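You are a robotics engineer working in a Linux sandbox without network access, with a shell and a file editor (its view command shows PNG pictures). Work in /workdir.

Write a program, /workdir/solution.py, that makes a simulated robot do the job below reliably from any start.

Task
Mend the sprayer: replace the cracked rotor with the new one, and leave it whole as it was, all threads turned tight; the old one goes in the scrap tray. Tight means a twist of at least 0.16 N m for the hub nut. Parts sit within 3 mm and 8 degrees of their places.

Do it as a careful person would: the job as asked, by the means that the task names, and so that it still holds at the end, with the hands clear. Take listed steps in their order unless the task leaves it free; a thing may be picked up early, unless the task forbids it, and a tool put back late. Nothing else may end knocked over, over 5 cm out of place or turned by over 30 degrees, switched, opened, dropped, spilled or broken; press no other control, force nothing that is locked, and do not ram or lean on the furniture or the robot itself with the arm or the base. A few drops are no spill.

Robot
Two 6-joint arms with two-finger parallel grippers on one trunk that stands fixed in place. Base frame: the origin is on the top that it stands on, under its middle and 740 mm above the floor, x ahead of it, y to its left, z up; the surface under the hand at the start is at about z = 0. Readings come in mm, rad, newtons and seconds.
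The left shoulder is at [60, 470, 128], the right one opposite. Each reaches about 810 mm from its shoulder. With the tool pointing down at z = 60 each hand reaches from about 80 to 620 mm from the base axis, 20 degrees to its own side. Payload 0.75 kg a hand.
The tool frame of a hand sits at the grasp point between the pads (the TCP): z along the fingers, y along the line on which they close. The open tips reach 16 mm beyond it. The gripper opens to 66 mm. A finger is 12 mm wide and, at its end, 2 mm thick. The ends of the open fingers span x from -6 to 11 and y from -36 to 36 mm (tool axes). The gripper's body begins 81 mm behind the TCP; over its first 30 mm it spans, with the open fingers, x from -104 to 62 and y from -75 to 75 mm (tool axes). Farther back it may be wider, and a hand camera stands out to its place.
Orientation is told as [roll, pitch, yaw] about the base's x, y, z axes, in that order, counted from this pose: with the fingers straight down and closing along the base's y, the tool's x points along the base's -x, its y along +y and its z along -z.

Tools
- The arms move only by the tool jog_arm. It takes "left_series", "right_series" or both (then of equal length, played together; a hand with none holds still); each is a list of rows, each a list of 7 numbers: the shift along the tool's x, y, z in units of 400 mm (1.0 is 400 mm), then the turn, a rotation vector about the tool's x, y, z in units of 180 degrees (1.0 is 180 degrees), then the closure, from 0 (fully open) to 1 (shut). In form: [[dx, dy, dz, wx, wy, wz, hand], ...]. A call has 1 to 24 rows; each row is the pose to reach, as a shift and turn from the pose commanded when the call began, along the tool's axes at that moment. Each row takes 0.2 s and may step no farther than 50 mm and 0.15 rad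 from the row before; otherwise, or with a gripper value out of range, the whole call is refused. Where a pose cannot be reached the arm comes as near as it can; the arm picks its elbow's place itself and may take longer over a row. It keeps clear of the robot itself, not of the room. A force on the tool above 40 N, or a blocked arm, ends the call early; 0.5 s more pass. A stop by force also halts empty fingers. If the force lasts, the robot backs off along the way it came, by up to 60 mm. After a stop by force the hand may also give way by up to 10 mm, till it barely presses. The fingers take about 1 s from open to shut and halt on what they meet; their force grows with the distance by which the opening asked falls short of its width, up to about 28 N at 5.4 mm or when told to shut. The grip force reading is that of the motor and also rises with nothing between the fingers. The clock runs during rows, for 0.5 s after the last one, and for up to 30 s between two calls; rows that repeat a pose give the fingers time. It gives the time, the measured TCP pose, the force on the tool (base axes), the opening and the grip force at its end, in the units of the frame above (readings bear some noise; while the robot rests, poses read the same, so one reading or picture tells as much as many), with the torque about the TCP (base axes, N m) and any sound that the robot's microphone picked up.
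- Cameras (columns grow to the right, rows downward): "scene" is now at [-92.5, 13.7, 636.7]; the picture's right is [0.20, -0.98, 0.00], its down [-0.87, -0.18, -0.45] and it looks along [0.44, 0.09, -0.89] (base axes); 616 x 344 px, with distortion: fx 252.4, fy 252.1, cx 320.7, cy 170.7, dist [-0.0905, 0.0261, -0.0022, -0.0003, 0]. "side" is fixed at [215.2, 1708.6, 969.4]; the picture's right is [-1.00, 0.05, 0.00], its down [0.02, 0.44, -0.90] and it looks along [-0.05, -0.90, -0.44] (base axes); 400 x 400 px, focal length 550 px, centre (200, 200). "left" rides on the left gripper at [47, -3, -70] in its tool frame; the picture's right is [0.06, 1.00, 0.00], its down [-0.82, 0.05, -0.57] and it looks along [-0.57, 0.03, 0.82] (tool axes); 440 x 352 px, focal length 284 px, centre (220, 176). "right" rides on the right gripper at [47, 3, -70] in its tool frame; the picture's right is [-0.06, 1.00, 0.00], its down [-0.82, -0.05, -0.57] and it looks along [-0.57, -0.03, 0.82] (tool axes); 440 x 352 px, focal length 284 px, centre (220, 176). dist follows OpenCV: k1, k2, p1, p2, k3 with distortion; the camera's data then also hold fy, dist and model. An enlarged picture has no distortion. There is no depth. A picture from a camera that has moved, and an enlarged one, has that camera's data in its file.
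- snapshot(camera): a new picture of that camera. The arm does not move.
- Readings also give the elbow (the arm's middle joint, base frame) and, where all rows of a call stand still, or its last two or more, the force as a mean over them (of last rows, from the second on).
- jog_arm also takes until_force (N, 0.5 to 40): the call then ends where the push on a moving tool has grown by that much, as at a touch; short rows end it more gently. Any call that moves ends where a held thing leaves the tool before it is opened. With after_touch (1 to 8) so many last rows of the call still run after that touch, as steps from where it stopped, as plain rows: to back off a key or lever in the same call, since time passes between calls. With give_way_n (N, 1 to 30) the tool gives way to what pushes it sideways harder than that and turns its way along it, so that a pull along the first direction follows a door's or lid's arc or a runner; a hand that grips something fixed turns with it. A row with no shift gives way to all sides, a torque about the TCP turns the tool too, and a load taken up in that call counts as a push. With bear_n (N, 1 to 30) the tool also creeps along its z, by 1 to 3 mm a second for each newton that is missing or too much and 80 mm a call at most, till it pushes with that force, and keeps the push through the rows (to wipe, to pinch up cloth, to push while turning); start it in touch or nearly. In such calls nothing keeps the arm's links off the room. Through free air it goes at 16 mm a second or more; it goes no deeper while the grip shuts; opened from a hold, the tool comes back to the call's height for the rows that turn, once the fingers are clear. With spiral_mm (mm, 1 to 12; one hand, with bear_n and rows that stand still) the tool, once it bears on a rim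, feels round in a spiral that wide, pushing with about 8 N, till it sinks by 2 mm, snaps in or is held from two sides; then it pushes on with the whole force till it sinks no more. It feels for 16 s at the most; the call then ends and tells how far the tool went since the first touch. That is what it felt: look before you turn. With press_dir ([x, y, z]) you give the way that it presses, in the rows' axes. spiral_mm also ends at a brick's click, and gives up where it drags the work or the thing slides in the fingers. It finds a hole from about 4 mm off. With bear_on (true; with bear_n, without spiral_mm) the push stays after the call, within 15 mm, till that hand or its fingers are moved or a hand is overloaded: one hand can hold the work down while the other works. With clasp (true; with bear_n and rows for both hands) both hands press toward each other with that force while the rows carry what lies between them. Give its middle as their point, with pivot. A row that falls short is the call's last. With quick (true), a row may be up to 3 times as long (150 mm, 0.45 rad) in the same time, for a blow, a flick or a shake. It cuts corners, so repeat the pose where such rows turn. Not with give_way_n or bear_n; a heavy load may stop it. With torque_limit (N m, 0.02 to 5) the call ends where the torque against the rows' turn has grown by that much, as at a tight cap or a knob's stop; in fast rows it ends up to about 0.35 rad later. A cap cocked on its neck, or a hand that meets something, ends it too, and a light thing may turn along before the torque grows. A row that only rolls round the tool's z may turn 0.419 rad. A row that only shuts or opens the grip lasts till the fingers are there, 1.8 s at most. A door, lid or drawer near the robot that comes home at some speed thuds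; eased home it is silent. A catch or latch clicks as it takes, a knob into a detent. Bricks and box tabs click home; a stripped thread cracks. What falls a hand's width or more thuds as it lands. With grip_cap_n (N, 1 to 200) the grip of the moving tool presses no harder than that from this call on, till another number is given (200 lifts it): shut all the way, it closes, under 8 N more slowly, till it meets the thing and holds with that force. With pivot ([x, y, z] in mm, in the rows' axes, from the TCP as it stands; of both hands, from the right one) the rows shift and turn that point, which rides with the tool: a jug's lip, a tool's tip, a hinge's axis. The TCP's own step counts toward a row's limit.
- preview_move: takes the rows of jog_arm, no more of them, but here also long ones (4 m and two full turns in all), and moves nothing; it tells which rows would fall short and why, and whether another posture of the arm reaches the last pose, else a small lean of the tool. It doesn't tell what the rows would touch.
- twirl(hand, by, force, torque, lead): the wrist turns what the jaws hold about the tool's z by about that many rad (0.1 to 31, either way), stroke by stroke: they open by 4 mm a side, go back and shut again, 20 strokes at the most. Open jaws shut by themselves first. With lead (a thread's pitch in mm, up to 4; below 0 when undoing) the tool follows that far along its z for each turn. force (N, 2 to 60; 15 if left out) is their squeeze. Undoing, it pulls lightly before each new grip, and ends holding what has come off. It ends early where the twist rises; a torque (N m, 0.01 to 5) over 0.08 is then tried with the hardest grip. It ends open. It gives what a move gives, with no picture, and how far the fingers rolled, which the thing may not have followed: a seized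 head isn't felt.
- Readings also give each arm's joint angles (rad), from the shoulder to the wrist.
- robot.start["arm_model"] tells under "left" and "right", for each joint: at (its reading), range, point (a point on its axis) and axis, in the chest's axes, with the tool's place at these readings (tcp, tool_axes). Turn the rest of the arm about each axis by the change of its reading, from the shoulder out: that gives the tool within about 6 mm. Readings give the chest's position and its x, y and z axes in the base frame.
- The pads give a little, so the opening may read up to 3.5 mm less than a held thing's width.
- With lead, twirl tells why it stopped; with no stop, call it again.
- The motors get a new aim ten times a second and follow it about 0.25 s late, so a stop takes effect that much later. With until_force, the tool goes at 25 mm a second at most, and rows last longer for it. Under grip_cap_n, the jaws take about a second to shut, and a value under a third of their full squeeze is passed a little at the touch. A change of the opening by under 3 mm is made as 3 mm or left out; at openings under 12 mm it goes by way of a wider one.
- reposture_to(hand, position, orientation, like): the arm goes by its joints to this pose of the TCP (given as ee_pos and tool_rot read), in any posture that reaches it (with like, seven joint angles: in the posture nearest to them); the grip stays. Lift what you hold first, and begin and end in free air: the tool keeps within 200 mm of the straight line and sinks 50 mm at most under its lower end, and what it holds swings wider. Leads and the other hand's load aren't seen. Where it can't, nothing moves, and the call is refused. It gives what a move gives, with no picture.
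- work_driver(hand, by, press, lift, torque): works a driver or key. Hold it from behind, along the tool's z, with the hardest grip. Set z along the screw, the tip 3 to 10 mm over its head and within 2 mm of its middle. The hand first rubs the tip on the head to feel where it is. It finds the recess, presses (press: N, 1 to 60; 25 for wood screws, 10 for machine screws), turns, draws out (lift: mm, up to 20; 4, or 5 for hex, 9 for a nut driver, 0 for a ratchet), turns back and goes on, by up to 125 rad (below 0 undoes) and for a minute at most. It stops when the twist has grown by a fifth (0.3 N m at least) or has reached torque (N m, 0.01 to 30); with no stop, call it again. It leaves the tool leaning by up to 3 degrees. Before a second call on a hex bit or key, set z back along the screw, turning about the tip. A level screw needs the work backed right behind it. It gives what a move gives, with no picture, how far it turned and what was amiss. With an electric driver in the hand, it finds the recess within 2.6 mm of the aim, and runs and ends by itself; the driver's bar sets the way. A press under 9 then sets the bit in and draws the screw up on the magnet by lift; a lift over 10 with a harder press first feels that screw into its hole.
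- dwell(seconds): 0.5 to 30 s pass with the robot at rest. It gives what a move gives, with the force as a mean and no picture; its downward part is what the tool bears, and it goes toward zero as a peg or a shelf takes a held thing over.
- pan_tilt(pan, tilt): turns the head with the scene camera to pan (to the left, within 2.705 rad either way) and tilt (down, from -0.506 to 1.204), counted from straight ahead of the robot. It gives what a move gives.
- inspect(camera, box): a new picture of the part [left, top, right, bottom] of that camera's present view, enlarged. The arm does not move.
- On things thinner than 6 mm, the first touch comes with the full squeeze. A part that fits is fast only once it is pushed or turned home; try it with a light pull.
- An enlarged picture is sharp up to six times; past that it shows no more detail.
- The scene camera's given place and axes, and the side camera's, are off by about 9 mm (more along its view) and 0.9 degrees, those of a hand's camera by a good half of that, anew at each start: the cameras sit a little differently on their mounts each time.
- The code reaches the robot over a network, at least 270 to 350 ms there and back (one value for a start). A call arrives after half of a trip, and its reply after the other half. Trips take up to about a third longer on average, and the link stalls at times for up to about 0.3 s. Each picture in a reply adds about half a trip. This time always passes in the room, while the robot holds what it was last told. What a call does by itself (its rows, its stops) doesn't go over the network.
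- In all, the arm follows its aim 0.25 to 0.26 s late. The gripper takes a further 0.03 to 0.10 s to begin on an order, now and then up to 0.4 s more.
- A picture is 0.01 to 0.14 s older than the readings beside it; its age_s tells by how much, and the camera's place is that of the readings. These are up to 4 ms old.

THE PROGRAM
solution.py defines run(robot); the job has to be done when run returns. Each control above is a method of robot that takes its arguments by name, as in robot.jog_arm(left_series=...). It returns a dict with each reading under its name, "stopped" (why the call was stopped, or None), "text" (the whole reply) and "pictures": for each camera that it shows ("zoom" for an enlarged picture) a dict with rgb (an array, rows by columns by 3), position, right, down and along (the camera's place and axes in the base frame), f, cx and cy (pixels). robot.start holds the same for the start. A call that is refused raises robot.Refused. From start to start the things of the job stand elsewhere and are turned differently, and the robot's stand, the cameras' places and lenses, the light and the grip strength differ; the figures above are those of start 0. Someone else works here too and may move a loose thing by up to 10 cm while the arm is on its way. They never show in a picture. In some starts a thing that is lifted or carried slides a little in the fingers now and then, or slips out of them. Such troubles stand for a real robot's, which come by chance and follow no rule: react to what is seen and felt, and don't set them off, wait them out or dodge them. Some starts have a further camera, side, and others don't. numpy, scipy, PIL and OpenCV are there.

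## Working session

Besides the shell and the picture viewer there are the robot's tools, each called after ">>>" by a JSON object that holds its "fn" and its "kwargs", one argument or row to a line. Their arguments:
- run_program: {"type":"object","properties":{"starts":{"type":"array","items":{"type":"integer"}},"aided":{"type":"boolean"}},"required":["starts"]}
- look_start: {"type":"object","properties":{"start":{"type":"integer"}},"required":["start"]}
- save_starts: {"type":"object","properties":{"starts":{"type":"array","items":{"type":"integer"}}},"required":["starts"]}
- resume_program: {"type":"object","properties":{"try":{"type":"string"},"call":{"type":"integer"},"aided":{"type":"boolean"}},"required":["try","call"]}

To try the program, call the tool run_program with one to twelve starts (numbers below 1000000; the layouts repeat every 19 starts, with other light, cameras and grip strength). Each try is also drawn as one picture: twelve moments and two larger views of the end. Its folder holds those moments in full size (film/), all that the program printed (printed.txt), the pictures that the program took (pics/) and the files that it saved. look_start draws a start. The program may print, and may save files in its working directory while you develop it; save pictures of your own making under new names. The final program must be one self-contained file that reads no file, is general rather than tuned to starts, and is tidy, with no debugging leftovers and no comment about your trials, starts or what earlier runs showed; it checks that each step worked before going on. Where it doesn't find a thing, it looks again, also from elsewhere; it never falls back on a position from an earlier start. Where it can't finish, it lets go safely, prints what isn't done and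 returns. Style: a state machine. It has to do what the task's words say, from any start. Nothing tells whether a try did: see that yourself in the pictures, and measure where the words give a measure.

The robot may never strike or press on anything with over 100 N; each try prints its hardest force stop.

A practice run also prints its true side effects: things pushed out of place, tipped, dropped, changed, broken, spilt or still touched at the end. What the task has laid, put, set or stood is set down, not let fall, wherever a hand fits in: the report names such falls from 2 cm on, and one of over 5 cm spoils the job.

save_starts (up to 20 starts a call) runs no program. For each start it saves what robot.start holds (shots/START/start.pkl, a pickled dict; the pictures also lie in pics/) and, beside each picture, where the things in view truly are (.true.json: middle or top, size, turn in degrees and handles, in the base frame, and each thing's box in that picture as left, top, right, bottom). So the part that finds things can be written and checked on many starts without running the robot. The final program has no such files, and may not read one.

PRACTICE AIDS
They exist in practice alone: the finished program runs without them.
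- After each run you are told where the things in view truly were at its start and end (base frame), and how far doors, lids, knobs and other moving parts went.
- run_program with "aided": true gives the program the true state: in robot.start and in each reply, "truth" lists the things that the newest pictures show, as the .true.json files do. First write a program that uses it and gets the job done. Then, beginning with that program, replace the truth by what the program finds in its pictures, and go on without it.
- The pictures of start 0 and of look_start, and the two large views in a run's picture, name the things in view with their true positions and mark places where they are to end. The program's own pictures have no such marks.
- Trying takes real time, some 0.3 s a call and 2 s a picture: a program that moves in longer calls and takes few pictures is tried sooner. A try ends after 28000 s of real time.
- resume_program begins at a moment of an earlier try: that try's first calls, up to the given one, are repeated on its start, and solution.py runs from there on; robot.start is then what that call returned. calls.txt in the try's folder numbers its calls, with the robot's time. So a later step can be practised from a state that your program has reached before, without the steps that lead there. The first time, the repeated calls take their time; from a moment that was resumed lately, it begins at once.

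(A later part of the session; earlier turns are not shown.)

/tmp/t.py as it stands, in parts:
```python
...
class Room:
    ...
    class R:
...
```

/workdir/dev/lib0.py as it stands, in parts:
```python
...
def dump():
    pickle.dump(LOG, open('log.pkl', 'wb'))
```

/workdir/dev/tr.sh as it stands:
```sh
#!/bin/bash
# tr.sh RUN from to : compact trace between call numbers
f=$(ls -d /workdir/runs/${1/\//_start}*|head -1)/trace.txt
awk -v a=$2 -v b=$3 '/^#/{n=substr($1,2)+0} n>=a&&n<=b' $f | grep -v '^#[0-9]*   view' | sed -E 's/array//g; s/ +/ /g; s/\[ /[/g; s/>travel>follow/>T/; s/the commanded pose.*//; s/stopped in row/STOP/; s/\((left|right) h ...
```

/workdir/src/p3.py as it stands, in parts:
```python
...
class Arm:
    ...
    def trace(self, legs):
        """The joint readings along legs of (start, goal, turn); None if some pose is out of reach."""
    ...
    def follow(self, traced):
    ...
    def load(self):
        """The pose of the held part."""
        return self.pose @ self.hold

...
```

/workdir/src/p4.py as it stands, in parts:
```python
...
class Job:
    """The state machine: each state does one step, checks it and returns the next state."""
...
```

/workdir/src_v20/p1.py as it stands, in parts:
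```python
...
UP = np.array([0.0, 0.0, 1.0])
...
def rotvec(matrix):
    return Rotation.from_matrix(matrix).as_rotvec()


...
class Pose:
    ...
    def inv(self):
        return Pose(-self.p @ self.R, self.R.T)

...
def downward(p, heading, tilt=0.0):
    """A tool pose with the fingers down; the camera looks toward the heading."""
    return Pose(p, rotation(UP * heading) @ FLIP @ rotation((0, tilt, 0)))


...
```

View /workdir/runs/025_start111/film.png

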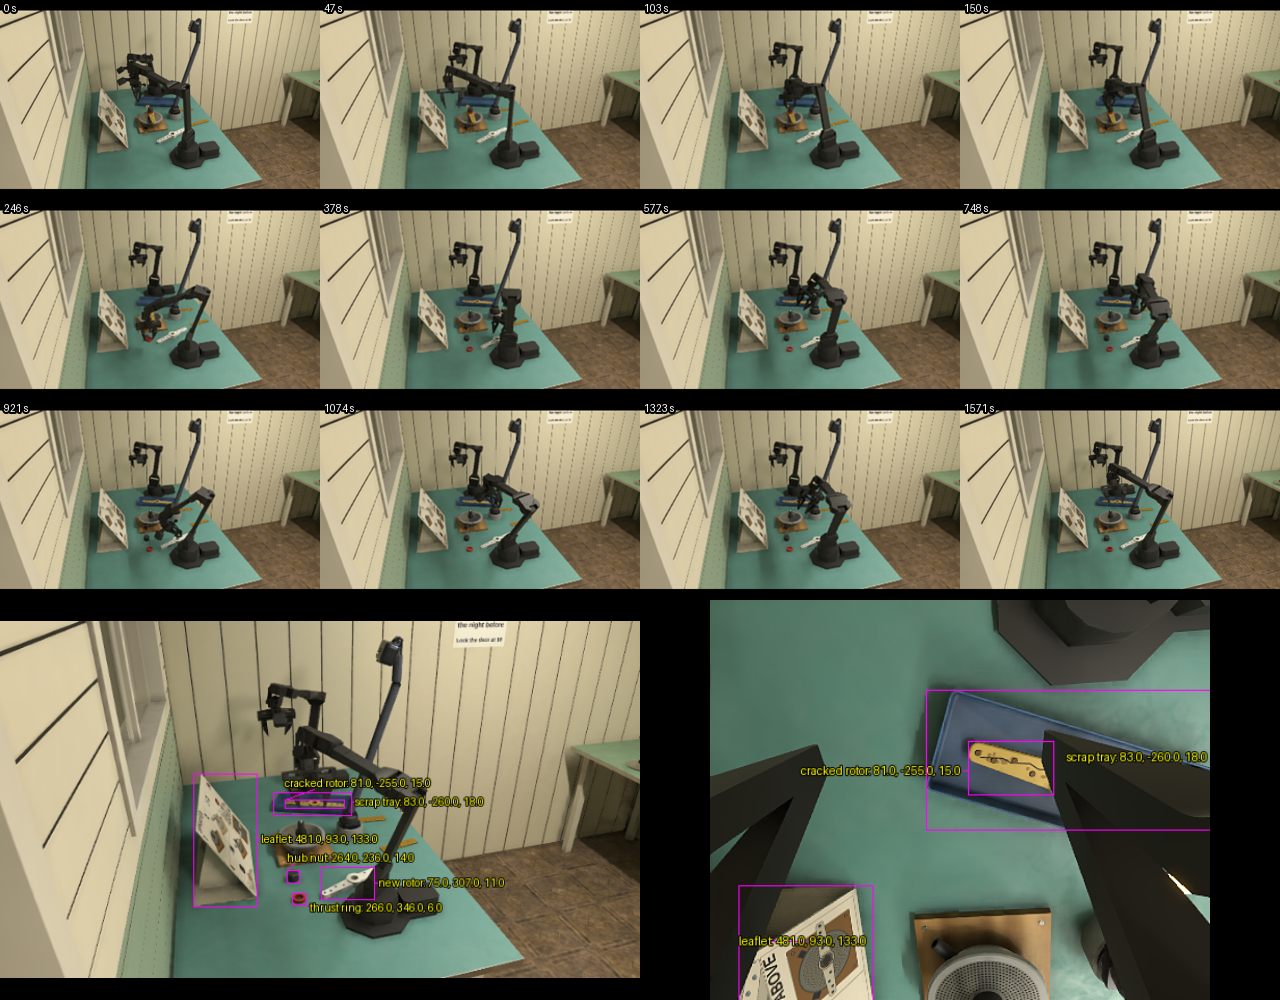

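```bash
cd /workdir && dev/tr.sh 025/111 186 262 260 | grep -v "disc v" | sed 's/fit_new_rotor>//' | cut -c1-230; grep -c . runs/025_start111/calls.txt; sed -n 205,210p runs/025_start111/calls.txt | cut -c1-400
```

```text
#186 334s l release>grip n2 | [89.9 246.9 242.7] h-21 t(0.4 22.7) f[1.4 -0.6 1.7] mz-0.02 o65.8 q7 0.84
 grip new rotor h205 tilt -0.0 crowding 13
#187 335s l approach>T n1 | [89.1 247.8 246. ] h-21 t(0.6 23.0) f[-0.4 1.4 -2.1] mz0.01 o65.8 q7 0.85
#188 340s l approach>T n22 | [87.3 242.5 247.9] h-149 t(-0.5 1.3) f[0.7 -2.7 1.4] mz0.01 o65.8 q7 -1.15
#189 341s l approach>T n1 | [87.2 242.4 248.3] h-155 t(-0.6 0.0) f[0.4 -2.9 1.3] mz0.00 o65.8 q7 -1.27
#190 344s l approach>T n7 | [86.8 242.6 89.1] h-155 t(0.1 -0.3) f[0.3 0.1 2. ] mz-0.05 o65.8 q7 -1.27
 fit v49 new rotor [83.1 246.9 1. ] h10 t(0.0 -0.0) edged 0.13 fill 0.03 spill 0.27 play 1.2 TRUE [75.0, 307.0, 11.0] y23.0 t0
 fit v49 new rotor [81.5 298.2 0.8] h23 t(-0.7 0.1) edged 0.92 fill 0.94 spill 0.16 play 0.3 TRUE [75.0, 307.0, 11.0] y23.0 t0
#192 346s l grasp>approach n1 | [87.2 243. 87.8] h-155 t(-0.2 -0.3) f[-0.3 -0.4 2.7] mz-0.03 o65.8 q7 -1.27
 grip new rotor h203 tilt 0.4 crowding 119
#193 349s l approach>T n10 | [86.5 242.8 320.7] h-155 t(-0.6 0.0) f[-0.6 1. -1.7] mz-0.03 o65.8 q7 -1.26
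#194 351s l approach>T n4 | [74.5 292. 322.9] h-157 t(-0.1 23.1) f[-0.7 -3. 1.1] mz-0.05 o65.8 q7 -1.05
#195 354s l approach>T n10 | [75.3 294.9 86. ] h-157 t(0.1 23.0) f[-0.1 -0.4 0.9] mz0.00 o65.8 q7 -0.77
 fit v50 new rotor [79.6 309.7 2.2] h23 t(-0.3 -0.5) edged 0.96 fill 0.97 spill 0.04 play 0.3 TRUE [75.0, 307.0, 11.0] y23.0 t0
#197 357s l approach>toward n7 until | [73.2 302.3 62.2] h-157 t(-0.1 22.8) f[0.6 -0.4 2.2] mz0.03 o65.8 q7 -0.72 ["left hand out of reach, approached as far as the arm can: row 5 (row 5: the arm would meet the robot's body; short
#198 358s l settle>toward n2 until | [73.1 302.6 61.9] h-157 t(-0.1 22.8) f[-0.5 -0.3 1.4] mz0.08 o65.8 q7 -0.72 ["left hand out of reach, approached as far as the arm can: row 1 (row 1: the arm would meet the robot's body; short 
#199 359s l settle>toward n2 until | [73.1 302.7 61.8] h-157 t(-0.1 22.8) f[0.7 -0.3 2. ] mz0.03 o65.8 q7 -0.72 ["left hand out of reach, approached as far as the arm can: row 1 (row 1: the arm would meet the robot's body; short b
#200 360s l settle>toward n2 until | [73.1 302.8 61.7] h-157 t(-0.1 22.8) f[0.1 -0.2 2.2] mz0.01 o65.8 q7 -0.72 ["left hand out of reach, approached as far as the arm can: row 1 (row 1: the arm would meet the robot's body; short b
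#201 361s l settle>toward n2 until | [73.3 302.9 61.5] h-157 t(-0.1 22.8) f[0.3 -0.1 0.3] mz0.04 o65.8 q7 -0.72 ["left hand out of reach, approached as far as the arm can: row 1 (row 1: the arm would meet the robot's body; short b
#202 362s l settle>toward n2 until | [73.3 303. 61.4] h-157 t(-0.1 22.9) f[-0.3 0.4 1.3] mz0.00 o65.8 q7 -0.72 ["left hand out of reach, approached as far as the arm can: row 1 (row 1: the arm would meet the robot's body; short by
#203 363s l settle>toward n2 until | [73.3 303.1 61.3] h-157 t(-0.1 22.9) f[-0.2 0.3 1.7] mz0.04 o65.8 q7 -0.72 ["left hand out of reach, approached as far as the arm can: row 1 (row 1: the arm would meet the robot's body; short b
 fit v51 new rotor [79.7 309.5 2. ] h23 t(-0.0 -0.1) edged 0.99 fill 0.95 spill 0.00 play 0.2 TRUE [75.0, 307.0, 11.0] y23.0 t0
#205 365s l approach>toward n7 until | [73.4 303.2 61.2] h-157 t(-0.1 22.9) f[-0.5 -0.3 0.4] mz0.01 o65.8 q7 -0.72 ["left hand out of reach, approached as far as the arm can: row 1 (row 1: the arm would meet the robot's body; shor
#206 366s l settle>toward n4 until | [73.4 303.3 61.2] h-157 t(-0.1 22.9) f[0.8 0.7 1.4] mz0.03 o65.8 q7 -0.72 ["left hand out of reach, approached as far as the arm can: row 1 (row 1: the arm would meet the robot's body; short by
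#207 367s l settle>toward n4 until | [73.4 303.4 61.1] h-157 t(-0.1 22.9) f[-0.9 -0.2 1.6] mz0.05 o65.8 q7 -0.72 ["left hand out of reach, approached as far as the arm can: row 1 (row 1: the arm would meet the robot's body; short 
#208 368s l settle>toward n4 until | [73.4 303.4 61. ] h-157 t(-0.2 22.9) f[0.8 -0.8 0.9] mz0.04 o65.8 q7 -0.72 ["left hand out of reach, approached as far as the arm can: row 1 (row 1: the arm would meet the robot's body; short b
#209 369s l settle>toward n3 until | [73.2 303.7 60.8] h-157 t(-0.2 22.9) f[-0.2 0.1 1.5] mz0.03 o65.8 q7 -0.72 ["left hand out of reach, approached as far as the arm can: row 1 (row 1: the arm would meet the robot's body; short b
#210 370s l settle>toward n3 until | [73.3 303.7 60.7] h-157 t(-0.2 22.9) f[0.7 -1.2 0.6] mz0.06 o65.8 q7 -0.72 ["left hand out of reach, approached as far as the arm can: row 1 (row 1: the arm would meet the robot's body; short b
#211 371s l settle>toward n3 until | [73.3 303.8 60.7] h-157 t(-0.2 22.9) f[0.2 -0.1 0.5] mz0.02 o65.8 q7 -0.72 ["left hand out of reach, approached as far as the arm can: row 1 (row 1: the arm would meet the robot's body; short b
 fit v52 new rotor [79.7 309.6 2. ] h23 t(0.0 -0.2) edged 0.99 fill 0.96 spill 0.00 play 0.2 TRUE [75.0, 307.0, 11.0] y23.0 t0
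#213 373s l settle>toward n4 until | [73.3 303.8 60.6] h-157 t(-0.3 23.0) f[-1.2 -0.7 0.7] mz0.02 o65.8 q7 -0.72 ["left hand out of reach, approached as far as the arm can: row 1 (row 1: the arm would meet the robot's body; short 
#214 374s l settle>toward n3 until | [73.3 303.9 60.6] h-157 t(-0.3 23.0) f[0.1 -0.1 0.4] mz0.03 o65.8 q7 -0.72 ["left hand out of reach, approached as far as the arm can: row 1 (row 1: the arm would meet the robot's body; short b
#215 375s l settle>toward n3 until | [73.3 303.9 60.5] h-157 t(-0.3 23.0) f[-0.2 -0.3 1. ] mz0.00 o65.8 q7 -0.72 ["left hand out of reach, approached as far as the arm can: row 1 (row 1: the arm would meet the robot's body; short 
#216 376s l settle>toward n3 until | [73.2 303.9 60.5] h-157 t(-0.3 23.0) f[-0.1 0.7 1.1] mz-0.01 o65.8 q7 -0.72 ["left hand out of reach, approached as far as the arm can: row 1 (row 1: the arm would meet the robot's body; short 
#217 377s l settle>toward n3 until | [73.2 304. 60.5] h-157 t(-0.3 23.0) f[0.2 0.7 0.6] mz0.02 o65.8 q7 -0.72 ["left hand out of reach, approached as far as the arm can: row 1 (row 1: the arm would meet the robot's body; short by 
#218 378s l settle>toward n3 until | [73.2 304. 60.5] h-157 t(-0.3 23.0) f[-0.5 -0.8 -0.1] mz-0.01 o65.8 q7 -0.72 ["left hand out of reach, approached as far as the arm can: row 1 (row 1: the arm would meet the robot's body; short
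#219 380s l grasp>approach n7 | [77.2 305.4 122.1] h-157 t(-0.5 23.9) f[-0.3 -0.1 -1.5] mz-0.03 o65.8 q7 -0.81
 grip new rotor h23 tilt -0.6 crowding 122
#220 383s l approach>T n6 | [76.4 306.2 248.2] h-156 t(-0.5 23.8) f[-0.2 -0.2 -2.4] mz-0.02 o65.8 q7 -0.95
#221 385s l approach>T n5 | [166. 264.3 251.3] h-156 t(-0.2 23.2) f[-0.4 2.6 -1.1] mz0.04 o65.8 q7 -1.34
#222 391s l approach>T n22 | [167.7 260.8 252.7] h-44 t(-1.1 -12.5) f[1. -3.2 1. ] mz0.00 o65.8 q7 0.37
#223 394s l approach>T n13 | [166.8 264. 250.7] h23 t(-0.4 -33.4) f[0.8 3.9 -2.6] mz-0.07 o65.8 q7 1.91
#224 396s l approach>T n5 | [77.5 305.8 253.1] h23 t(-1.0 -33.8) f[-1.1 -2.6 1.1] mz-0.05 o65.8 q7 2.28
#225 398s l approach>T n7 | [76. 305.3 94.4] h23 t(-0.7 -33.2) f[0.2 -1.1 1.7] mz0.05 o65.8 q7 2.52
 fit v53 new rotor [77.7 309.4 1.2] h23 t(0.1 -0.5) edged 0.97 fill 0.94 spill 0.00 play 0.5 TRUE [75.0, 307.0, 11.0] y23.0 t0
#227 401s l approach>toward n8 until | [75.5 306.8 71.9] h23 t(-0.7 -33.7) f[0. -0.3 1.5] mz0.04 o65.8 q7 2.57 ["left hand out of reach, approached as far as the arm can: row 5 (row 5: the arm would meet the robot's body; short by
#228 402s l settle>toward n2 until | [75.6 306.9 71.8] h23 t(-0.7 -33.7) f[0. -0.4 1.8] mz0.08 o65.8 q7 2.57 ["left hand out of reach, approached as far as the arm can: row 1 (row 1: the arm would meet the robot's body; short by 1
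#229 403s l settle>toward n2 until | [75.6 307. 71.7] h23 t(-0.7 -33.7) f[0.7 -0.4 1.6] mz0.02 o65.8 q7 2.57 ["left hand out of reach, approached as far as the arm can: row 1 (row 1: the arm would meet the robot's body; short by 9
#230 404s l settle>toward n2 until | [75.7 307.1 71.7] h23 t(-0.7 -33.8) f[0.7 0.5 1.8] mz0.04 o65.8 q7 2.57 ["left hand out of reach, approached as far as the arm can: row 1 (row 1: the arm would meet the robot's body; short by 9
#231 405s l settle>toward n2 until | [75.7 307.2 71.6] h23 t(-0.6 -33.8) f[-0.5 0.9 1.7] mz0.05 o65.8 q7 2.57 ["left hand out of reach, approached as far as the arm can: row 1 (row 1: the arm would meet the robot's body; short by 
#232 406s l settle>toward n2 until | [75.7 307.3 71.5] h23 t(-0.6 -33.8) f[1. -0.6 0.9] mz-0.01 o65.8 q7 2.57 ["left hand out of reach, approached as far as the arm can: row 1 (row 1: the arm would meet the robot's body; short by 
#233 407s l settle>toward n2 until | [75.9 307.2 71.5] h23 t(-0.6 -33.8) f[0.4 0.5 1.4] mz0.03 o65.8 q7 2.57 ["left hand out of reach, approached as far as the arm can: row 1 (row 1: the arm would meet the robot's body; short by 9
 fit v54 new rotor [78.2 309.3 0.8] h23 t(-0.1 -0.6) edged 0.86 fill 0.85 spill 0.01 play 0.3 TRUE [75.0, 307.0, 11.0] y23.0 t0
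#235 409s l approach>toward n8 until | [75.9 307.3 71.4] h23 t(-0.6 -33.8) f[-0.2 0.1 0.6] mz0.06 o65.8 q7 2.57 ["left hand out of reach, approached as far as the arm can: row 1 (row 1: the arm would meet the robot's body; short b
#236 410s l settle>toward n4 until | [75.9 307.4 71.4] h23 t(-0.6 -33.8) f[-0.2 0. 1. ] mz0.03 o65.8 q7 2.57 ["left hand out of reach, approached as far as the arm can: row 1 (row 1: the arm would meet the robot's body; short by 9
#237 411s l settle>toward n4 until | [75.9 307.4 71.3] h23 t(-0.6 -33.8) f[0.2 -0.3 1.4] mz-0.02 o65.8 q7 2.57 ["left hand out of reach, approached as far as the arm can: row 1 (row 1: the arm would meet the robot's body; short by
#238 412s l settle>toward n4 until | [76. 307.5 71.3] h23 t(-0.6 -33.9) f[0.2 0.3 2. ] mz0.00 o65.8 q7 2.57 ["left hand out of reach, approached as far as the arm can: row 1 (row 1: the arm would meet the robot's body; short by 9.
#239 413s l settle>toward n4 until | [76. 307.5 71.2] h23 t(-0.6 -33.9) f[-0.4 0.3 0.1] mz0.00 o65.8 q7 2.57 ["left hand out of reach, approached as far as the arm can: row 1 (row 1: the arm would meet the robot's body; short by 9
#240 414s l settle>toward n4 until | [76. 307.6 71.2] h23 t(-0.6 -33.9) f[0.6 0. 1. ] mz-0.02 o65.8 q7 2.57 ["left hand out of reach, approached as far as the arm can: row 1 (row 1: the arm would meet the robot's body; short by 9.
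#241 415s l settle>toward n4 until | [76. 307.6 71.2] h23 t(-0.6 -33.9) f[0.3 0.5 1.5] mz-0.02 o65.8 q7 2.57 ["left hand out of reach, approached as far as the arm can: row 1 (row 1: the arm would meet the robot's body; short by 9
 fit v55 new rotor [78.2 309.3 0.7] h23 t(-0.0 -0.6) edged 0.87 fill 0.86 spill 0.01 play 0.3 TRUE [75.0, 307.0, 11.0] y23.0 t0
#243 417s l settle>toward n4 until | [76. 307.7 71.1] h23 t(-0.5 -33.9) f[0.4 1.1 0.5] mz-0.02 o65.8 q7 2.57 ["left hand out of reach, approached as far as the arm can: row 1 (row 1: the arm would meet the robot's body; short by 9
#244 418s l settle>toward n4 until | [76. 307.7 71.1] h23 t(-0.5 -33.9) f[-0.1 0.3 0.5] mz0.02 o65.8 q7 2.57 ["left hand out of reach, approached as far as the arm can: row 1 (row 1: the arm would meet the robot's body; short by 9
#245 419s l settle>toward n4 until | [76. 307.7 71. ] h23 t(-0.5 -33.9) f[0.5 0.9 1.3] mz0.04 o65.8 q7 2.57 ["left hand out of reach, approached as far as the arm can: row 1 (row 1: the arm would meet the robot's body; short by 9.
#246 420s l settle>toward n4 until | [76.1 307.7 71. ] h23 t(-0.5 -33.9) f[0.5 0. 1.5] mz0.02 o65.8 q7 2.57 ["left hand out of reach, approached as far as the arm can: row 1 (row 1: the arm would meet the robot's body; short by 9.
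#247 421s l settle>toward n4 until | [76. 308. 71.] h23 t(-0.5 -33.9) f[0.4 -0.5 0.1] mz0.03 o65.8 q7 2.57 ["left hand out of reach, approached as far as the arm can: row 1 (row 1: the arm would meet the robot's body; short by 9.0
#248 422s l settle>toward n4 until | [76. 308. 71.] h23 t(-0.5 -33.9) f[0.5 -0.1 0.6] mz0.03 o65.8 q7 2.57 ["left hand out of reach, approached as far as the arm can: row 1 (row 1: the arm would meet the robot's body; short by 9.0
#249 424s l grasp>approach n7 | [78.6 308.4 133.2] h23 t(-0.4 -35.0) f[0.1 -0.6 -2. ] mz-0.02 o65.8 q7 2.47
 grip new rotor h203 tilt 0.1 crowding 191
#250 428s l approach>T n5 | [78.4 309.2 247.9] h24 t(-0.2 -34.7) f[-0.3 -0.2 -1.8] mz0.00 o65.8 q7 2.29
#251 429s l approach>T n3 | [121.2 266.1 250.3] h23 t(-0.2 -34.4) f[-0.1 2.6 -1.2] mz0.03 o65.8 q7 2.08
#252 434s l approach>T n22 | [121.8 264.2 250.2] h-97 t(-0.8 -8.0) f[-0.5 1.5 -2.8] mz0.01 o65.8 q7 -0.48
#253 438s l approach>T n11 | [122.9 264.3 251.2] h-156 t(-0.2 4.7) f[-1.1 1.7 -2.4] mz0.02 o65.8 q7 -1.40
#254 439s l approach>T n3 | [77. 305.8 252.5] h-157 t(0.3 5.0) f[0.7 -3. 2.4] mz-0.02 o65.8 q7 -1.19
#255 441s l approach>T n7 | [74.8 304.4 90.9] h-157 t(0.5 5.1) f[-0.3 0.1 1. ] mz0.06 o65.8 q7 -1.13
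 fit v56 new rotor [79.6 309.6 1.6] h23 t(-0.0 -0.2) edged 0.98 fill 0.96 spill 0.02 play 0.2 TRUE [75.0, 307.0, 11.0] y23.0 t0
#257 444s l approach>toward n7 until | [73.5 305.8 71.5] h-157 t(0.4 5.0) f[0.5 -0.4 1.3] mz0.00 o65.8 q7 -1.11 ["left hand out of reach, approached as far as the arm can: row 4 (row 4: the arm would meet the robot's body; short b
#258 445s l settle>toward n2 until | [73.5 305.9 71.4] h-157 t(0.4 5.0) f[0. -0.5 1.7] mz0.02 o65.8 q7 -1.11 ["left hand out of reach, approached as far as the arm can: row 1 (row 1: the arm would meet the robot's body; short by 9
#259 446s l settle>toward n2 until | [73.7 306.1 71.2] h-157 t(0.4 5.0) f[0.1 -0.4 1.5] mz0.02 o65.8 q7 -1.11 ["left hand out of reach, approached as far as the arm can: row 1 (row 1: the arm would meet the robot's body; short by 
#260 447s l settle>toward n2 until | [73.6 306.2 71.1] h-157 t(0.4 5.0) f[0.1 0.3 1.4] mz0.01 o65.8 q7 -1.11 ["left hand out of reach, approached as far as the arm can: row 1 (row 1: the arm would meet the robot's body; short by 9
#261 448s l settle>toward n2 until | [73.6 306.3 71. ] h-157 t(0.4 5.0) f[-0.2 0.3 1.6] mz0.02 o65.8 q7 -1.11 ["left hand out of reach, approached as far as the arm can: row 1 (row 1: the arm would meet the robot's body; short by 
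#262 449s l settle>toward n2 until | [73.7 306.4 70.7] h-157 t(0.4 5.0) f[1.3 -0.5 0.1] mz-0.01 o65.8 q7 -1.11 ["left hand out of reach, approached as far as the arm can: row 1 (row 1: the arm would meet the robot's body; short by
1069
205 364.6 s jog_arm
206 365.7 s jog_arm
207 366.7 s jog_arm
208 367.7 s jog_arm
209 368.8 s jog_arm
210 369.8 s jog_arm
```

```bash
cd /workdir && cat runs/0*/printed.txt | grep -v "^The " | sort | uniq -c | sort -rn | head -30; for f in runs/0*/trace.txt; do grep -H -B3 "held thing left" $f | grep -v "view\|fit v\|disc v" | sed -E 's/runs.//; s/.trace.txt//; s/ +/ /g' | cut -c1-150 | tail -1; done
```

```text
     17 scrap_old_rotor: the cracked rotor does not lie in the tray
     17 check: the hub nut is not seen in its place
     12 fit_new_rotor: the right arm cannot reach that far
     12       > left joints allow a turn about the tool's z of: [5.76, -0.175]
      8 survey: the cracked rotor is not seen on the sprayer
      8 Giving up: the hub nut is not seen in its place. Not done: tighten the hub nut.
      7 scrap_old_rotor: the cracked rotor slipped out of the right hand
      6 fit_new_rotor: the fingers do not get around the new rotor
      5 tighten_nut: the nut is not seen on the stud
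      5 scrap_old_rotor: the tray is not seen twice in the same place
      5 scrap_old_rotor: the fingers do not get around the cracked rotor
      5       > stopped in row 2 (left hand): the force on the tool changed by as much as was asked; the commanded pose now lies on the row's line, as far along as the tool got
      4 Not done: put the cracked rotor in the tray, fit the new rotor, refit the thrust ring, refit and tighten the hub nut.
      3 unscrew_nut: the hub nut is not seen where it should be
      3 fit_new_rotor: the new rotor slipped out of the left hand
      3 fit_new_rotor: the new rotor does not go on
      3 check: the new rotor is not seen in its place
      3 Not done: fit the new rotor, refit the thrust ring, refit and tighten the hub nut.
      2 {'name': 'hub nut', 'centre': [198.0, 50.0, 129.0], 'size': [39.0, 39.0, 28.0], 'yaw': -46.0, 'tilt': 0, 'foot_top_z': [115.0, 143.0]}
      2 withdraw: the right arm cannot reach that far
      2 undo4 q7 -6.7 m [-0.01  0.1  -0.28] f [ 1.  -1.4  0.9] o 37.7 None ([198.0, 50.0, 123.0], -81.0, 0)
      2 undo3 q7 -9.4 m [-0.01  0.08 -0.32] f [ 1.4 -1.9 -0.2] o 37.7 None ([198.0, 50.0, 123.0], -83.0, 0)
      2 undo2 q7 -11.8 m [ 0.15  0.12 -0.33] f [ 2.3 -5.3  0. ] o 37.7 None ([198.0, 50.0, 123.0], -86.0, 0)
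      2 undo1 q7 -13.7 m [ 0.01  0.02 -0.33] f [ 1.7 -1.6  0.3] o 37.7 None ([198.0, 50.0, 123.0], -87.0, 0)
      2 start_nut: the place for the hub nut is out of reach
      2 scrap_old_rotor: the scrap tray is not found
      2 grip q7 -16.3 m [ 0.03 -0.07 -0.04] f [ 1.  -0.9  0.4] o 37.7 None ([198.0, 50.0, 123.0], -90.0, 0)
      2 [1.234 0.325 0.    1.363 0.028 1.511 2.679]
      2 Giving up: the tray is not seen twice in the same place. Not done: fit the new rotor, fit the thrust ring, put the cracked rotor in the tray, tighten the hub nut.
      2 Giving up: the nut is not seen on the stud. Not done: tighten the hub nut.
020_start53:#156 272s r scrap_old_rotor>take>lift>toward n5 | [291.3 49.1 148.7] h89 t(-0.5 -7.2) f[-3.4 -6.6 -1.4] mz-0.03 o0.0 q7 -0.49 stopped in r
022_start47:#202 382s l fit_new_rotor>fit_on_spindle>insert>travel>follow n4 | [399.8 221.3 160.8] h-11 t(-0.3 -0.6) f[ 1.2 -0.3 -2.5] mz-0.02 o8.1 q7
023_start76:#276 474s r scrap_old_rotor>take>lift>toward n5 | [ 177.5 -269.8 60.7] h169 t(0.2 0.1) f[ 0.9 0.8 -1.3] mz0.03 o23.4 q7 -1.96 stopped in r
023_start81:#250 483s l fit_new_rotor>fit_on_spindle>insert>travel>follow n5 | [215.6 365.7 153.5] h65 t(-0.2 0.1) f[ 0.7 -0.4 -2.3] mz-0.03 o0.9 q7 1
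024_start81:#202 356s r scrap_old_rotor>take>lift n6 | [282.9 33.1 178. ] h-92 t(-0.4 4.7) f[2.1 3.9 2.1] mz0.03 o0.0 q7 2.73 stopped in row 6 (right 
024_start99:#175 320s r scrap_old_rotor>travel>follow n16 | [ 154.2 -121.4 179.9] h37 t(0.4 -0.3) f[0.4 2.5 1.1] mz0.03 o0.0 q7 0.70 stopped in row 11
025_start107:#187 333s r scrap_old_rotor>take>lift>toward n5 | [144. 52.2 129. ] h90 t(0.2 0.2) f[0.2 2.3 2. ] mz-0.01 o9.4 q7 -0.17 stopped in row 4 
025_start108:#174 309s r scrap_old_rotor>travel>follow n18 | [268.4 -46.2 175.5] h109 t(-0.1 -5.0) f[1. 1.3 0.1] mz0.04 o0.0 q7 -0.76 stopped in row 8
025_start109:#210 364s l fit_new_rotor>fit_on_spindle>take>lift>toward n4 | [251.3 336.3 57.9] h-77 t(0.3 5.3) f[ 0.3 -0.7 -2.5] mz0.00 o0.0 q7 -0.67 
```

```bash
cd /workdir && grep -n "recover" runs/025_start107/trace.txt | cut -c1-60 | head; grep "fit v[0-9]* hub" runs/025_start107/trace.txt | head -24 | cut -c1-170; echo; grep "fit v[0-9]* hub" runs/025_start111/trace.txt | head -20 | cut -c1-170
```

```text
61:#49 81s l recover>find>travel>follow n2  | [189.1  46.4 1
62:#50 85s l recover>find>travel>follow n14  | [189.7  46.1 
63:#51 86s l recover>find>travel>follow n2  | [147.9  43.4 2
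77:#58 97s l recover>find>travel>follow n2  | [143.   89.6 1
78:#59 100s l recover>find>travel>follow n14  | [143.3  94.7
79:#60 102s l recover>find>travel>follow n3  | [144.8  46.7 
249:#188 335s r recover>release>grip n2  | [144.   52.3 129.
250:#189 338s r recover n5 until | [144.4  52.1 172.4] h90 t
251:#190 339s r recover>find>travel>follow n2  | [144.5  50.
      fit v19 hub nut [144.8  49.3 108.8] h-90 t(0.2 -0.1) edged 0.53 fill 0.95 spill 0.32 play 0.3  TRUE [148.0, 50.0, 123.0] y-90.0 t0
      fit v19 hub nut [144.8  49.3 108.8] h-30 t(0.1 -0.2) edged 0.53 fill 0.95 spill 0.32 play 0.3  TRUE [148.0, 50.0, 123.0] y-90.0 t0
      fit v20 hub nut [144.8  49.2 108.7] h-90 t(0.3 -0.1) edged 0.54 fill 0.95 spill 0.31 play 0.3  TRUE [148.0, 50.0, 123.0] y-90.0 t0
      fit v20 hub nut [144.9  49.7 111. ] h-2 t(-0.1 0.2) edged 0.34 fill 0.93 spill 0.35 play 0.4  TRUE [148.0, 50.0, 123.0] y-90.0 t0
      fit v21 hub nut [143.5  47.8 112.7] h-90 t(-0.1 -0.0) edged 0.73 fill 0.90 spill 0.20 play 0.4  TRUE [148.0, 50.0, 123.0] y-90.0 t0
      fit v22 hub nut [144.9  49.1 108.5] h-90 t(0.2 -0.2) edged 0.50 fill 0.96 spill 0.30 play 0.3  TRUE [148.0, 50.0, 123.0] y-90.0 t0
      fit v22 hub nut [143.8  53.1 118.3] h1 t(0.1 -0.1) edged 0.41 fill 0.86 spill 0.35 play 0.3  TRUE [148.0, 50.0, 123.0] y-90.0 t0
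      fit v23 hub nut [144.9  49.1 108.6] h-90 t(0.1 -0.1) edged 0.54 fill 0.96 spill 0.25 play 0.3  TRUE [148.0, 50.0, 123.0] y-90.0 t0
      fit v23 hub nut [144.9  49.6 110.6] h23 t(-0.0 -0.1) edged 0.45 fill 0.95 spill 0.25 play 0.3  TRUE [148.0, 50.0, 123.0] y-90.0 t0
      fit v24 hub nut [142.5  48.6 110.5] h-82 t(-0.1 -0.1) edged 0.65 fill 0.88 spill 0.20 play 0.5  TRUE [148.0, 50.0, 123.0] y-90.0 t0
      fit v25 hub nut [144.9  49.3 108.9] h-90 t(0.2 -0.2) edged 0.60 fill 0.95 spill 0.32 play 0.3  TRUE [148.0, 50.0, 123.0] y-90.0 t0
      fit v26 hub nut [144.8  49.4 109.8] h88 t(-0.2 0.2) edged 0.87 fill 0.98 spill 0.18 play 0.1  TRUE [148.0, 50.0, 124.0] y-152.0 t0
      fit v27 hub nut [144.9  49.4 111. ] h85 t(-0.2 0.2) edged 0.87 fill 0.98 spill 0.18 play 0.2  TRUE [148.0, 50.0, 125.0] y146.0 t0
      fit v28 hub nut [144.9  49.4 112.2] h82 t(-0.3 0.1) edged 0.90 fill 0.98 spill 0.09 play 0.2  TRUE [148.0, 50.0, 127.0] y82.0 t0
      fit v29 hub nut [144.9  49.4 113.5] h76 t(-0.4 0.1) edged 0.86 fill 0.98 spill 0.13 play 0.2  TRUE [148.0, 50.0, 128.0] y17.0 t0
      fit v30 hub nut [144.9  49.4 114.6] h73 t(-0.3 0.1) edged 0.88 fill 0.98 spill 0.10 play 0.2  TRUE [148.0, 50.0, 129.0] y-46.0 t0
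      fit v31 hub nut [144.9  49.4 116. ] h69 t(-0.5 0.1) edged 0.89 fill 0.98 spill 0.09 play 0.2  TRUE [148.0, 50.0, 130.0] y-111.0 t0
      fit v32 hub nut [144.9  49.3 117.2] h64 t(-0.4 0.1) edged 0.88 fill 0.98 spill 0.11 play 0.2  TRUE [148.0, 50.0, 132.0] y-175.0 t0
      fit v33 hub nut [144.6  53.6 133.2] h64 t(0.4 -3.1) edged 0.92 fill 0.98 spill 0.15 play 0.2 hold [-1.5 -0.  26.1] TRUE [148.0, 53.0, 148.0] y125.0 t4
      fit v34 hub nut [141.9  70.5 165.7] h65 t(1.0 -3.2) edged 0.84 fill 0.97 spill 0.23 play 0.2 hold [-1.9  0.3 26.4] TRUE [145.0, 70.0, 180.0] y125.0 t4
      fit v35 hub nut [ 49.  239.6  39. ] h-6 t(0.4 0.0) edged 0.99 fill 0.96 spill 0.00 play 0.2 hold [-1.6  0.3 25.9] TRUE [52.0, 240.0, 53.0] y53.0 t0
      fit v36 hub nut [ 49.3 240.   -0.2] h-7 t(0.1 -0.0) edged 0.98 fill 0.93 spill 0.00 play 0.3  TRUE [53.0, 241.0, 14.0] y53.0 t0
      fit v80 hub nut [ 49.9 240.2   0.2] h-7 t(0.1 -0.1) edged 0.97 fill 0.91 spill 0.00 play 0.3  TRUE [53.0, 241.0, 14.0] y53.0 t0
      fit v81 hub nut [ 50.6 239.7   0.1] h-7 t(-0.0 0.0) edged 0.95 fill 0.91 spill 0.00 play 0.2  TRUE [53.0, 241.0, 14.0] y53.0 t0

      fit v17 hub nut [202.6  53.1 109. ] h-90 t(0.1 -0.0) edged 0.54 fill 0.95 spill 0.26 play 0.3  TRUE [198.0, 50.0, 123.0] y-90.0 t0
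      fit v17 hub nut [202.2  54.8 110.2] h9 t(0.0 0.0) edged 0.41 fill 0.90 spill 0.33 play 0.3  TRUE [198.0, 50.0, 123.0] y-90.0 t0
      fit v18 hub nut [202.8  55.2 112.6] h-91 t(-0.1 0.1) edged 0.55 fill 0.90 spill 0.28 play 0.3  TRUE [198.0, 50.0, 123.0] y-90.0 t0
      fit v18 hub nut [202.1  54.7 110.4] h9 t(0.0 -0.0) edged 0.42 fill 0.90 spill 0.33 play 0.3  TRUE [198.0, 50.0, 123.0] y-90.0 t0
      fit v19 hub nut [200.9  52.9 111.5] h-88 t(-0.1 -0.0) edged 0.66 fill 0.90 spill 0.15 play 0.5  TRUE [198.0, 50.0, 123.0] y-90.0 t0
      fit v20 hub nut [202.6  53.  108.8] h-90 t(0.1 -0.0) edged 0.67 fill 0.96 spill 0.21 play 0.2  TRUE [198.0, 50.0, 123.0] y-90.0 t0
      fit v21 hub nut [202.4  53.  109.9] h86 t(0.0 0.3) edged 0.82 fill 0.98 spill 0.08 play 0.1  TRUE [198.0, 50.0, 124.0] y-155.0 t0
      fit v22 hub nut [202.6  52.9 111.1] h82 t(-0.4 0.4) edged 0.90 fill 0.98 spill 0.15 play 0.1  TRUE [198.0, 50.0, 125.0] y142.0 t0
      fit v23 hub nut [202.6  53.  112.4] h79 t(-0.3 0.2) edged 0.87 fill 0.98 spill 0.11 play 0.1  TRUE [198.0, 50.0, 127.0] y79.0 t0
      fit v24 hub nut [202.7  53.  113.6] h77 t(-0.6 0.2) edged 0.92 fill 0.97 spill 0.08 play 0.1  TRUE [198.0, 50.0, 128.0] y17.0 t0
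      fit v25 hub nut [202.6  52.9 114.9] h74 t(-0.4 0.2) edged 0.87 fill 0.98 spill 0.14 play 0.1  TRUE [198.0, 50.0, 129.0] y-46.0 t0
      fit v26 hub nut [202.6  53.  116.1] h70 t(-0.4 0.2) edged 0.89 fill 0.98 spill 0.10 play 0.1  TRUE [198.0, 50.0, 130.0] y-110.0 t0
      fit v27 hub nut [202.6  53.  117.3] h66 t(-0.4 0.3) edged 0.91 fill 0.98 spill 0.10 play 0.1  TRUE [198.0, 50.0, 132.0] y-174.0 t0
      fit v28 hub nut [202.7  53.3 137.1] h62 t(1.7 -1.6) edged 0.78 fill 0.98 spill 0.07 play 0.2 hold [ 0.5  0.  24.4] TRUE [198.0, 50.0, 151.0] y122.0 t3
      fit v29 hub nut [199.3  70.3 167.3] h62 t(1.8 -1.1) edged 0.81 fill 0.98 spill 0.22 play 0.2 hold [-0.   0.2 24.9] TRUE [195.0, 66.0, 181.0] y122.0 t3
      fit v30 hub nut [269.  238.7  39.4] h-107 t(0.1 -0.6) edged 0.91 fill 0.98 spill 0.01 play 0.2 hold [-0.1  0.1 24.8] TRUE [265.0, 235.0, 54.0] y-47.0 t1
      fit v31 hub nut [268.3 240.1  -0.9] h-106 t(-0.1 -0.1) edged 0.93 fill 0.94 spill 0.00 play 0.3  TRUE [264.0, 236.0, 14.0] y-47.0 t0
```

```bash
cd /workdir && cat dev/show.py dev/multi.py; python3 dev/multi.py 025/107:19:raw 025/107:19:dark 025/111:17:raw 025/111:17:dark 2>&1 | tail -3; for f in runs/02[2-5]_*/trace.txt; do grep -m1 "fit v[0-9]* hub" $f | awk '{for(i=1;i<=NF;i++) if($i=="edged") printf "%s ", $(i+1)}'; done; echo
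```

```text
"""show.py RUN ids... [-m colour] : views with fitted silhouettes"""
import sys,pickle,glob
exec(''.join(open('/workdir/src/p%d.py'%i).read() for i in (1,2,3,4)))
sys.path.insert(0,'/workdir/dev'); from mos import mosaic
np.set_printoptions(suppress=True,linewidth=200,precision=2)
PARTS={p.name:p for p in (NUT,RING,OLD,NEW,TRAY)}
class FakeArm:
    def mount_of(s,v): return v.mount
def load(run):
    d=sorted(glob.glob('/workdir/runs/%s*'%run.replace('/','_start')))[0]
    L=pickle.load(open(d+'/log.pkl','rb')); V=[]
    for e in L['views']:
        v=View.__new__(View); v.__dict__.update(e); v.camera=Pose(*e['cam']); v.mount=Pose(*e['mount']); v.tool=Pose(*e['tool']); v.size=np.array(v.rgb.shape[1::-1])
        v.arm=FakeArm(); v.arm.balance=e['balance']; v.arm.pose=v.tool; V.append(v)
    return L,V
def draw(v,fits,colour=None):
    im=v.rgb[:,:,::-1].copy(); yy,xx=np.mgrid[:352,:440]; px=np.c_[xx.ravel(),yy.ravel()]
    if colour: m=v.mask(colour); im[m]=im[m]//2+np.array([127,0,127],np.uint8)
    cont=lambda m,c: cv2.drawContours(im,cv2.findContours(m.astype(np.uint8),cv2.RETR_LIST,cv2.CHAIN_APPROX_NONE)[0],-1,c,1)
    cont(~v.clear(),(255,128,0))
    for part,pose in fits: cont((outside(v,px,part,pose)<0).reshape(352,440),(0,255,0))
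    return im
if __name__=='__main__':
    a=sys.argv[2:]; colour=None
    if '-m' in a: i=a.index('-m'); colour=a[i+1]; del a[i:i+2]
    L,V=load(sys.argv[1]); ids=[]
    for t in a: ids+= list(range(int(t.split('-')[0]),int(t.split('-')[1])+1)) if '-' in t else [int(t)]
    ids=[i for i in ids if i<len(V)]
    ims=[draw(V[i],[(PARTS[f[0]],Pose(f[3],f[4])) for f in {f[0]:f for f in V[i].fits}.values()],colour) for i in ids]
    n=len(ids); mosaic(ims,ids,'/workdir/v/a.png',cols=min(n,3) if n<=9 else 4,size=None if n<=6 else (330,264))
"""multi.py run:id:colour ... : masks and fits"""
import sys
args=sys.argv[1:]
exec(open('/workdir/dev/show.py').read().split("if __name__")[0])
ims=[];C={}
for a in args:
    r,i,c=(a.split(':')+[None])[:3]
    if r not in C: C[r]=load(r)[1]
    v=C[r][int(i)]
    ims.append(v.rgb[:,:,::-1] if c=='raw' else draw(v,[(PARTS[f[0]],Pose(f[3],f[4])) for f in {f[0]:f for f in v.fits}.values()],c))
n=len(ims); mosaic(ims,args,'/workdir/v/a.png',cols=min(n,3) if n<=9 else 4,size=None if n<=9 else (330,264))
0.63 0.64 0.71 0.71 0.67 0.56 0.63 0.57 0.78 0.73 0.63 0.73 0.68 0.78 0.64 0.61 0.65 0.72 0.57 0.67 0.66 0.63 0.58 0.71 0.56 0.61 0.61 0.70 0.65 0.71 0.67 0.56 0.67 0.54 0.66 0.56 0.59 0.67 0.63 0.63 0.60 0.66 0.53 0.54 0.62 0.55 0.54 0.65 
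```

View /workdir/v/a.png

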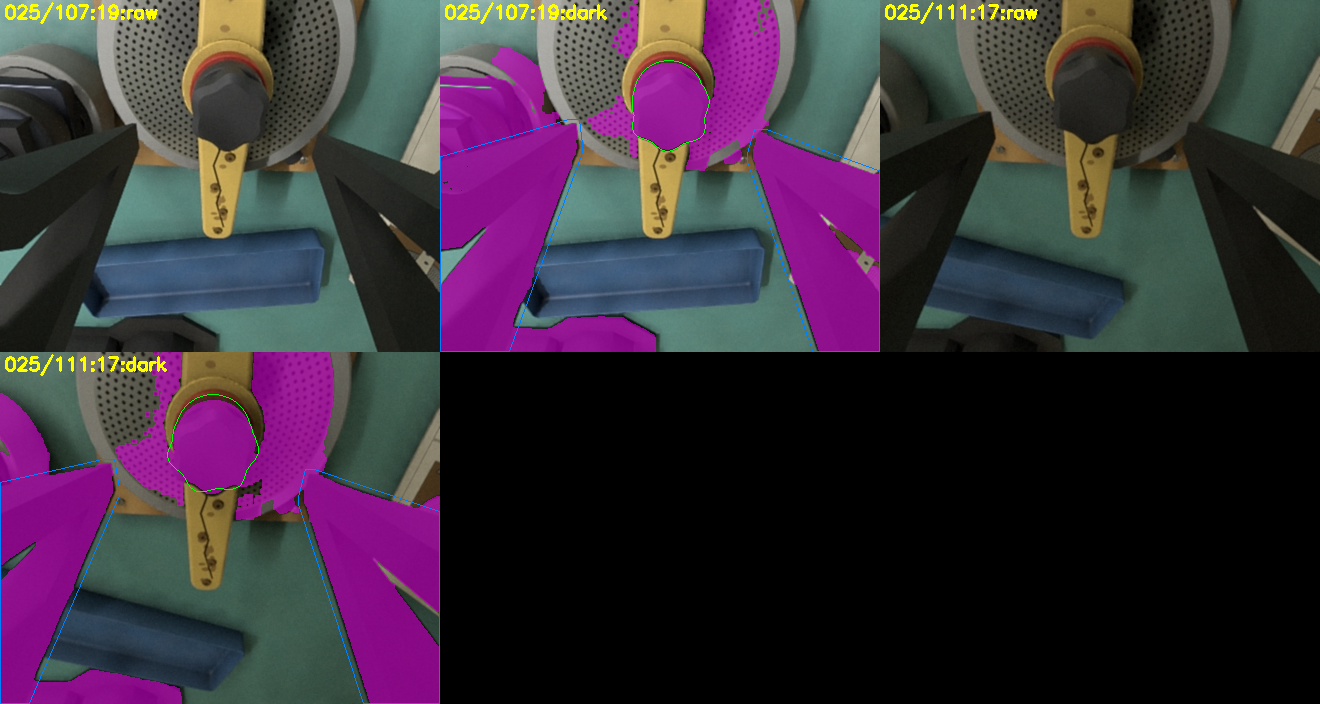

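```bash
cd /workdir && cp -r src src_v25 && cat src/p1.py src/p2.py src/p3.py src/p4.py > solution.py && cat >> solution.py <<'E'

import pickle, re
def run(robot):
    job = Job(robot); arm = job.left
    arm.follow(arm.trace([(arm.pose, downward((300, 300, 200), -np.pi/2), -np.pi/2)]))
    out = []
    radii = np.arange(260, 100, -7.0)
    first = True
    for bearing in (-1.5, -0.7):
        for rel in np.arange(-3, 4) * np.pi / 4:
            for tilt in (-0.6, -0.3, 0, 0.3, 0.6):
              for z in (20,):
                u = np.array([np.cos(bearing), np.sin(bearing), 0])
                rows = []
                for r in radii:
                    g = downward(arm.shoulder * (1, 1, 0) + r * u + UP * z, bearing + rel, tilt)
                    s = arm.reading.inv() @ g
                    rows.append([float(v) for v in (*(s.p / 400), *(rotvec(s.R) / np.pi), 0.0)])
                try:
                    rep = robot.preview_move(left_series=rows)
                    t = rep['text']
                    if first: print(list(rep.keys())); first = False
                except robot.Refused as e:
                    t = 'REFUSED ' + str(e)
                out.append((bearing, rel, tilt, z, t))
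    pickle.dump(dict(out=out, radii=radii, shoulder=arm.shoulder), open('prev.pkl', 'wb'))
    for o in out[10:20]: print(o)
E
```

```text
(no output)
```

>>> {"fn": "run_program", "kwargs": {
  "starts": [111],
  "aided": true
}}

```text
start 111: the program ran to its end; ended at 27 s after 71 calls; force stops 0; side effects: none; picture: runs/026_start111/film.png
truly, at the start (base frame, mm): new rotor middle [88.0, 242.0, 11.0], turned 25.0 degrees; thrust ring middle [198.0, 50.0, 103.0], turned -90.0 degrees; hub nut middle [198.0, 50.0, 123.0], turned -90.0 degrees; cracked rotor middle [198.0, 50.0, 86.0], turned -90.0 degrees; leaflet middle [481.0, 93.0, 133.0], turned -92.0 degrees; scrap tray middle [83.0, -260.0, 18.0], turned -20.0 degrees
truly, at the end (base frame, mm): new rotor middle [88.0, 242.0, 11.0], turned 25.0 degrees; hub nut middle [198.0, 50.0, 123.0], turned -90.0 degrees; cracked rotor middle [198.0, 50.0, 86.0], turned -90.0 degrees; leaflet middle [481.0, 93.0, 133.0], turned -92.0 degrees; scrap tray middle [83.0, -260.0, 18.0], turned -20.0 degrees
['stopped', 'text', 'left hand would fall short', 'truth', 'pictures']
(-1.5, np.float64(-0.7853981633974483), -0.6, 20, "left hand would fall short: row 9, 10, 11, 12, 13, 14, 15, 16, 17, 18, 19, 20, 21, 22, 23 (row 9: the arm would meet the robot's body; short by 4.0 mm and 0.0 rad; no clear posture reaches the last pose from here)")
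(-1.5, np.float64(-0.7853981633974483), -0.3, 20, "left hand would fall short: row 12, 13, 14, 15, 16, 17, 18, 19, 20, 21, 22, 23 (row 12: the arm would meet the robot's body; short by 6.0 mm and 0.0 rad; no clear posture reaches the last pose from here)")
(-1.5, np.float64(-0.7853981633974483), 0, 20, "left hand would fall short: row 15, 16, 17, 18, 19, 20, 21, 22, 23 (row 15: the arm would meet the robot's body; short by 10.0 mm and 0.0 rad; no clear posture reaches the last pose from here)")
(-1.5, np.float64(-0.7853981633974483), 0.3, 20, "left hand would fall short: row 16, 17, 18, 19, 20, 21, 22, 23 (row 16: the arm would meet the robot's body; short by 5.0 mm and 0.0 rad; no clear posture reaches the last pose from here)")
(-1.5, np.float64(-0.7853981633974483), 0.6, 20, "left hand would fall short: row 18, 19, 20, 21, 22, 23 (row 18: the arm would meet the robot's body; short by 5.0 mm and 0.0 rad; no clear posture reaches the last pose from here)")
(-1.5, np.float64(0.0), -0.6, 20, "left hand would fall short: row 7, 10, 11, 12, 13, 14, 15, 16, 17, 18, 19, 20, 21, 22, 23 (row 7: the arm can't take that pose from this posture; short by 8.0 mm and 0.0 rad; no clear posture reaches the last pose from here)")
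(-1.5, np.float64(0.0), -0.3, 20, "left hand would fall short: row 12, 13, 14, 15, 16, 17, 18, 19, 20, 21, 22, 23 (row 12: the arm would meet the robot's body; short by 10.0 mm and 0.0 rad; no clear posture reaches the last pose from here)")
(-1.5, np.float64(0.0), 0, 20, "left hand would fall short: row 20, 21, 22, 23 (row 20: the arm would meet the robot's body; short by 9.0 mm and 0.0 rad; no clear posture reaches the last pose from here)")
(-1.5, np.float64(0.0), 0.3, 20, "left hand would fall short: row 22, 23 (row 22: the arm would meet the robot's body; short by 7.0 mm and 0.0 rad; no clear posture reaches the last pose from here)")
(-1.5, np.float64(0.0), 0.6, 20, "left hand would fall short: row 23 (row 23: the arm would meet the robot's body; short by 9.0 mm and 0.0 rad; no clear posture reaches the last pose from here)")
```

```bash
cd /workdir && cat > dev/prev.py <<'E'
import pickle,re,numpy as np
D=pickle.load(open('/workdir/runs/026_start111/prev.pkl','rb')); R=D['radii']; print(D['shoulder'])
T={}
for b,rel,tilt,z,t in D['out']:
    m=re.search(r'fall short: row ([\d, ]+)\(',t)
    rows=[int(x) for x in m.group(1).replace(' ','').split(',')] if m else []
    k=24
    while k-1 in rows: k-=1
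    T.setdefault((b,round(np.degrees(rel))),[]).append((R[k-2] if k>1 else 999, 'B' if "robot's body" in t else '?' if rows else ' '))
for k,v in T.items(): print(k, ' '.join('%4.0f%s'%x for x in v))
E
python3 dev/prev.py
```

```text
[ 59.71199521 469.9239624  127.9       ]
(-1.5, -135)  141B  148B  162B  197B  211B
(-1.5, -90)  176B  169B  169B  183B  183B
(-1.5, -45)  211B  190B  169B  162B  148B
(-1.5, 0)  204?  190B  134B  120B  113B
(-1.5, 45)  204B  169B  162B  148B  141B
(-1.5, 90)  183B  183B  169B  169B  176B
(-1.5, 135)  148B  162B  169B  190B  211B
(-0.7, -135)  148B  155B  176B  183B  211B
(-0.7, -90)  176B  176B  176B  176B  176B
(-0.7, -45)  211B  183B  176B  155B  148B
(-0.7, 0)  218?  197B  134B  120B  113B
(-0.7, 45)  211B  183B  176B  162B  148B
(-0.7, 90)  176B  176B  176B  176B  176B
(-0.7, 135)  999?  999?  999?  999?  999?
```

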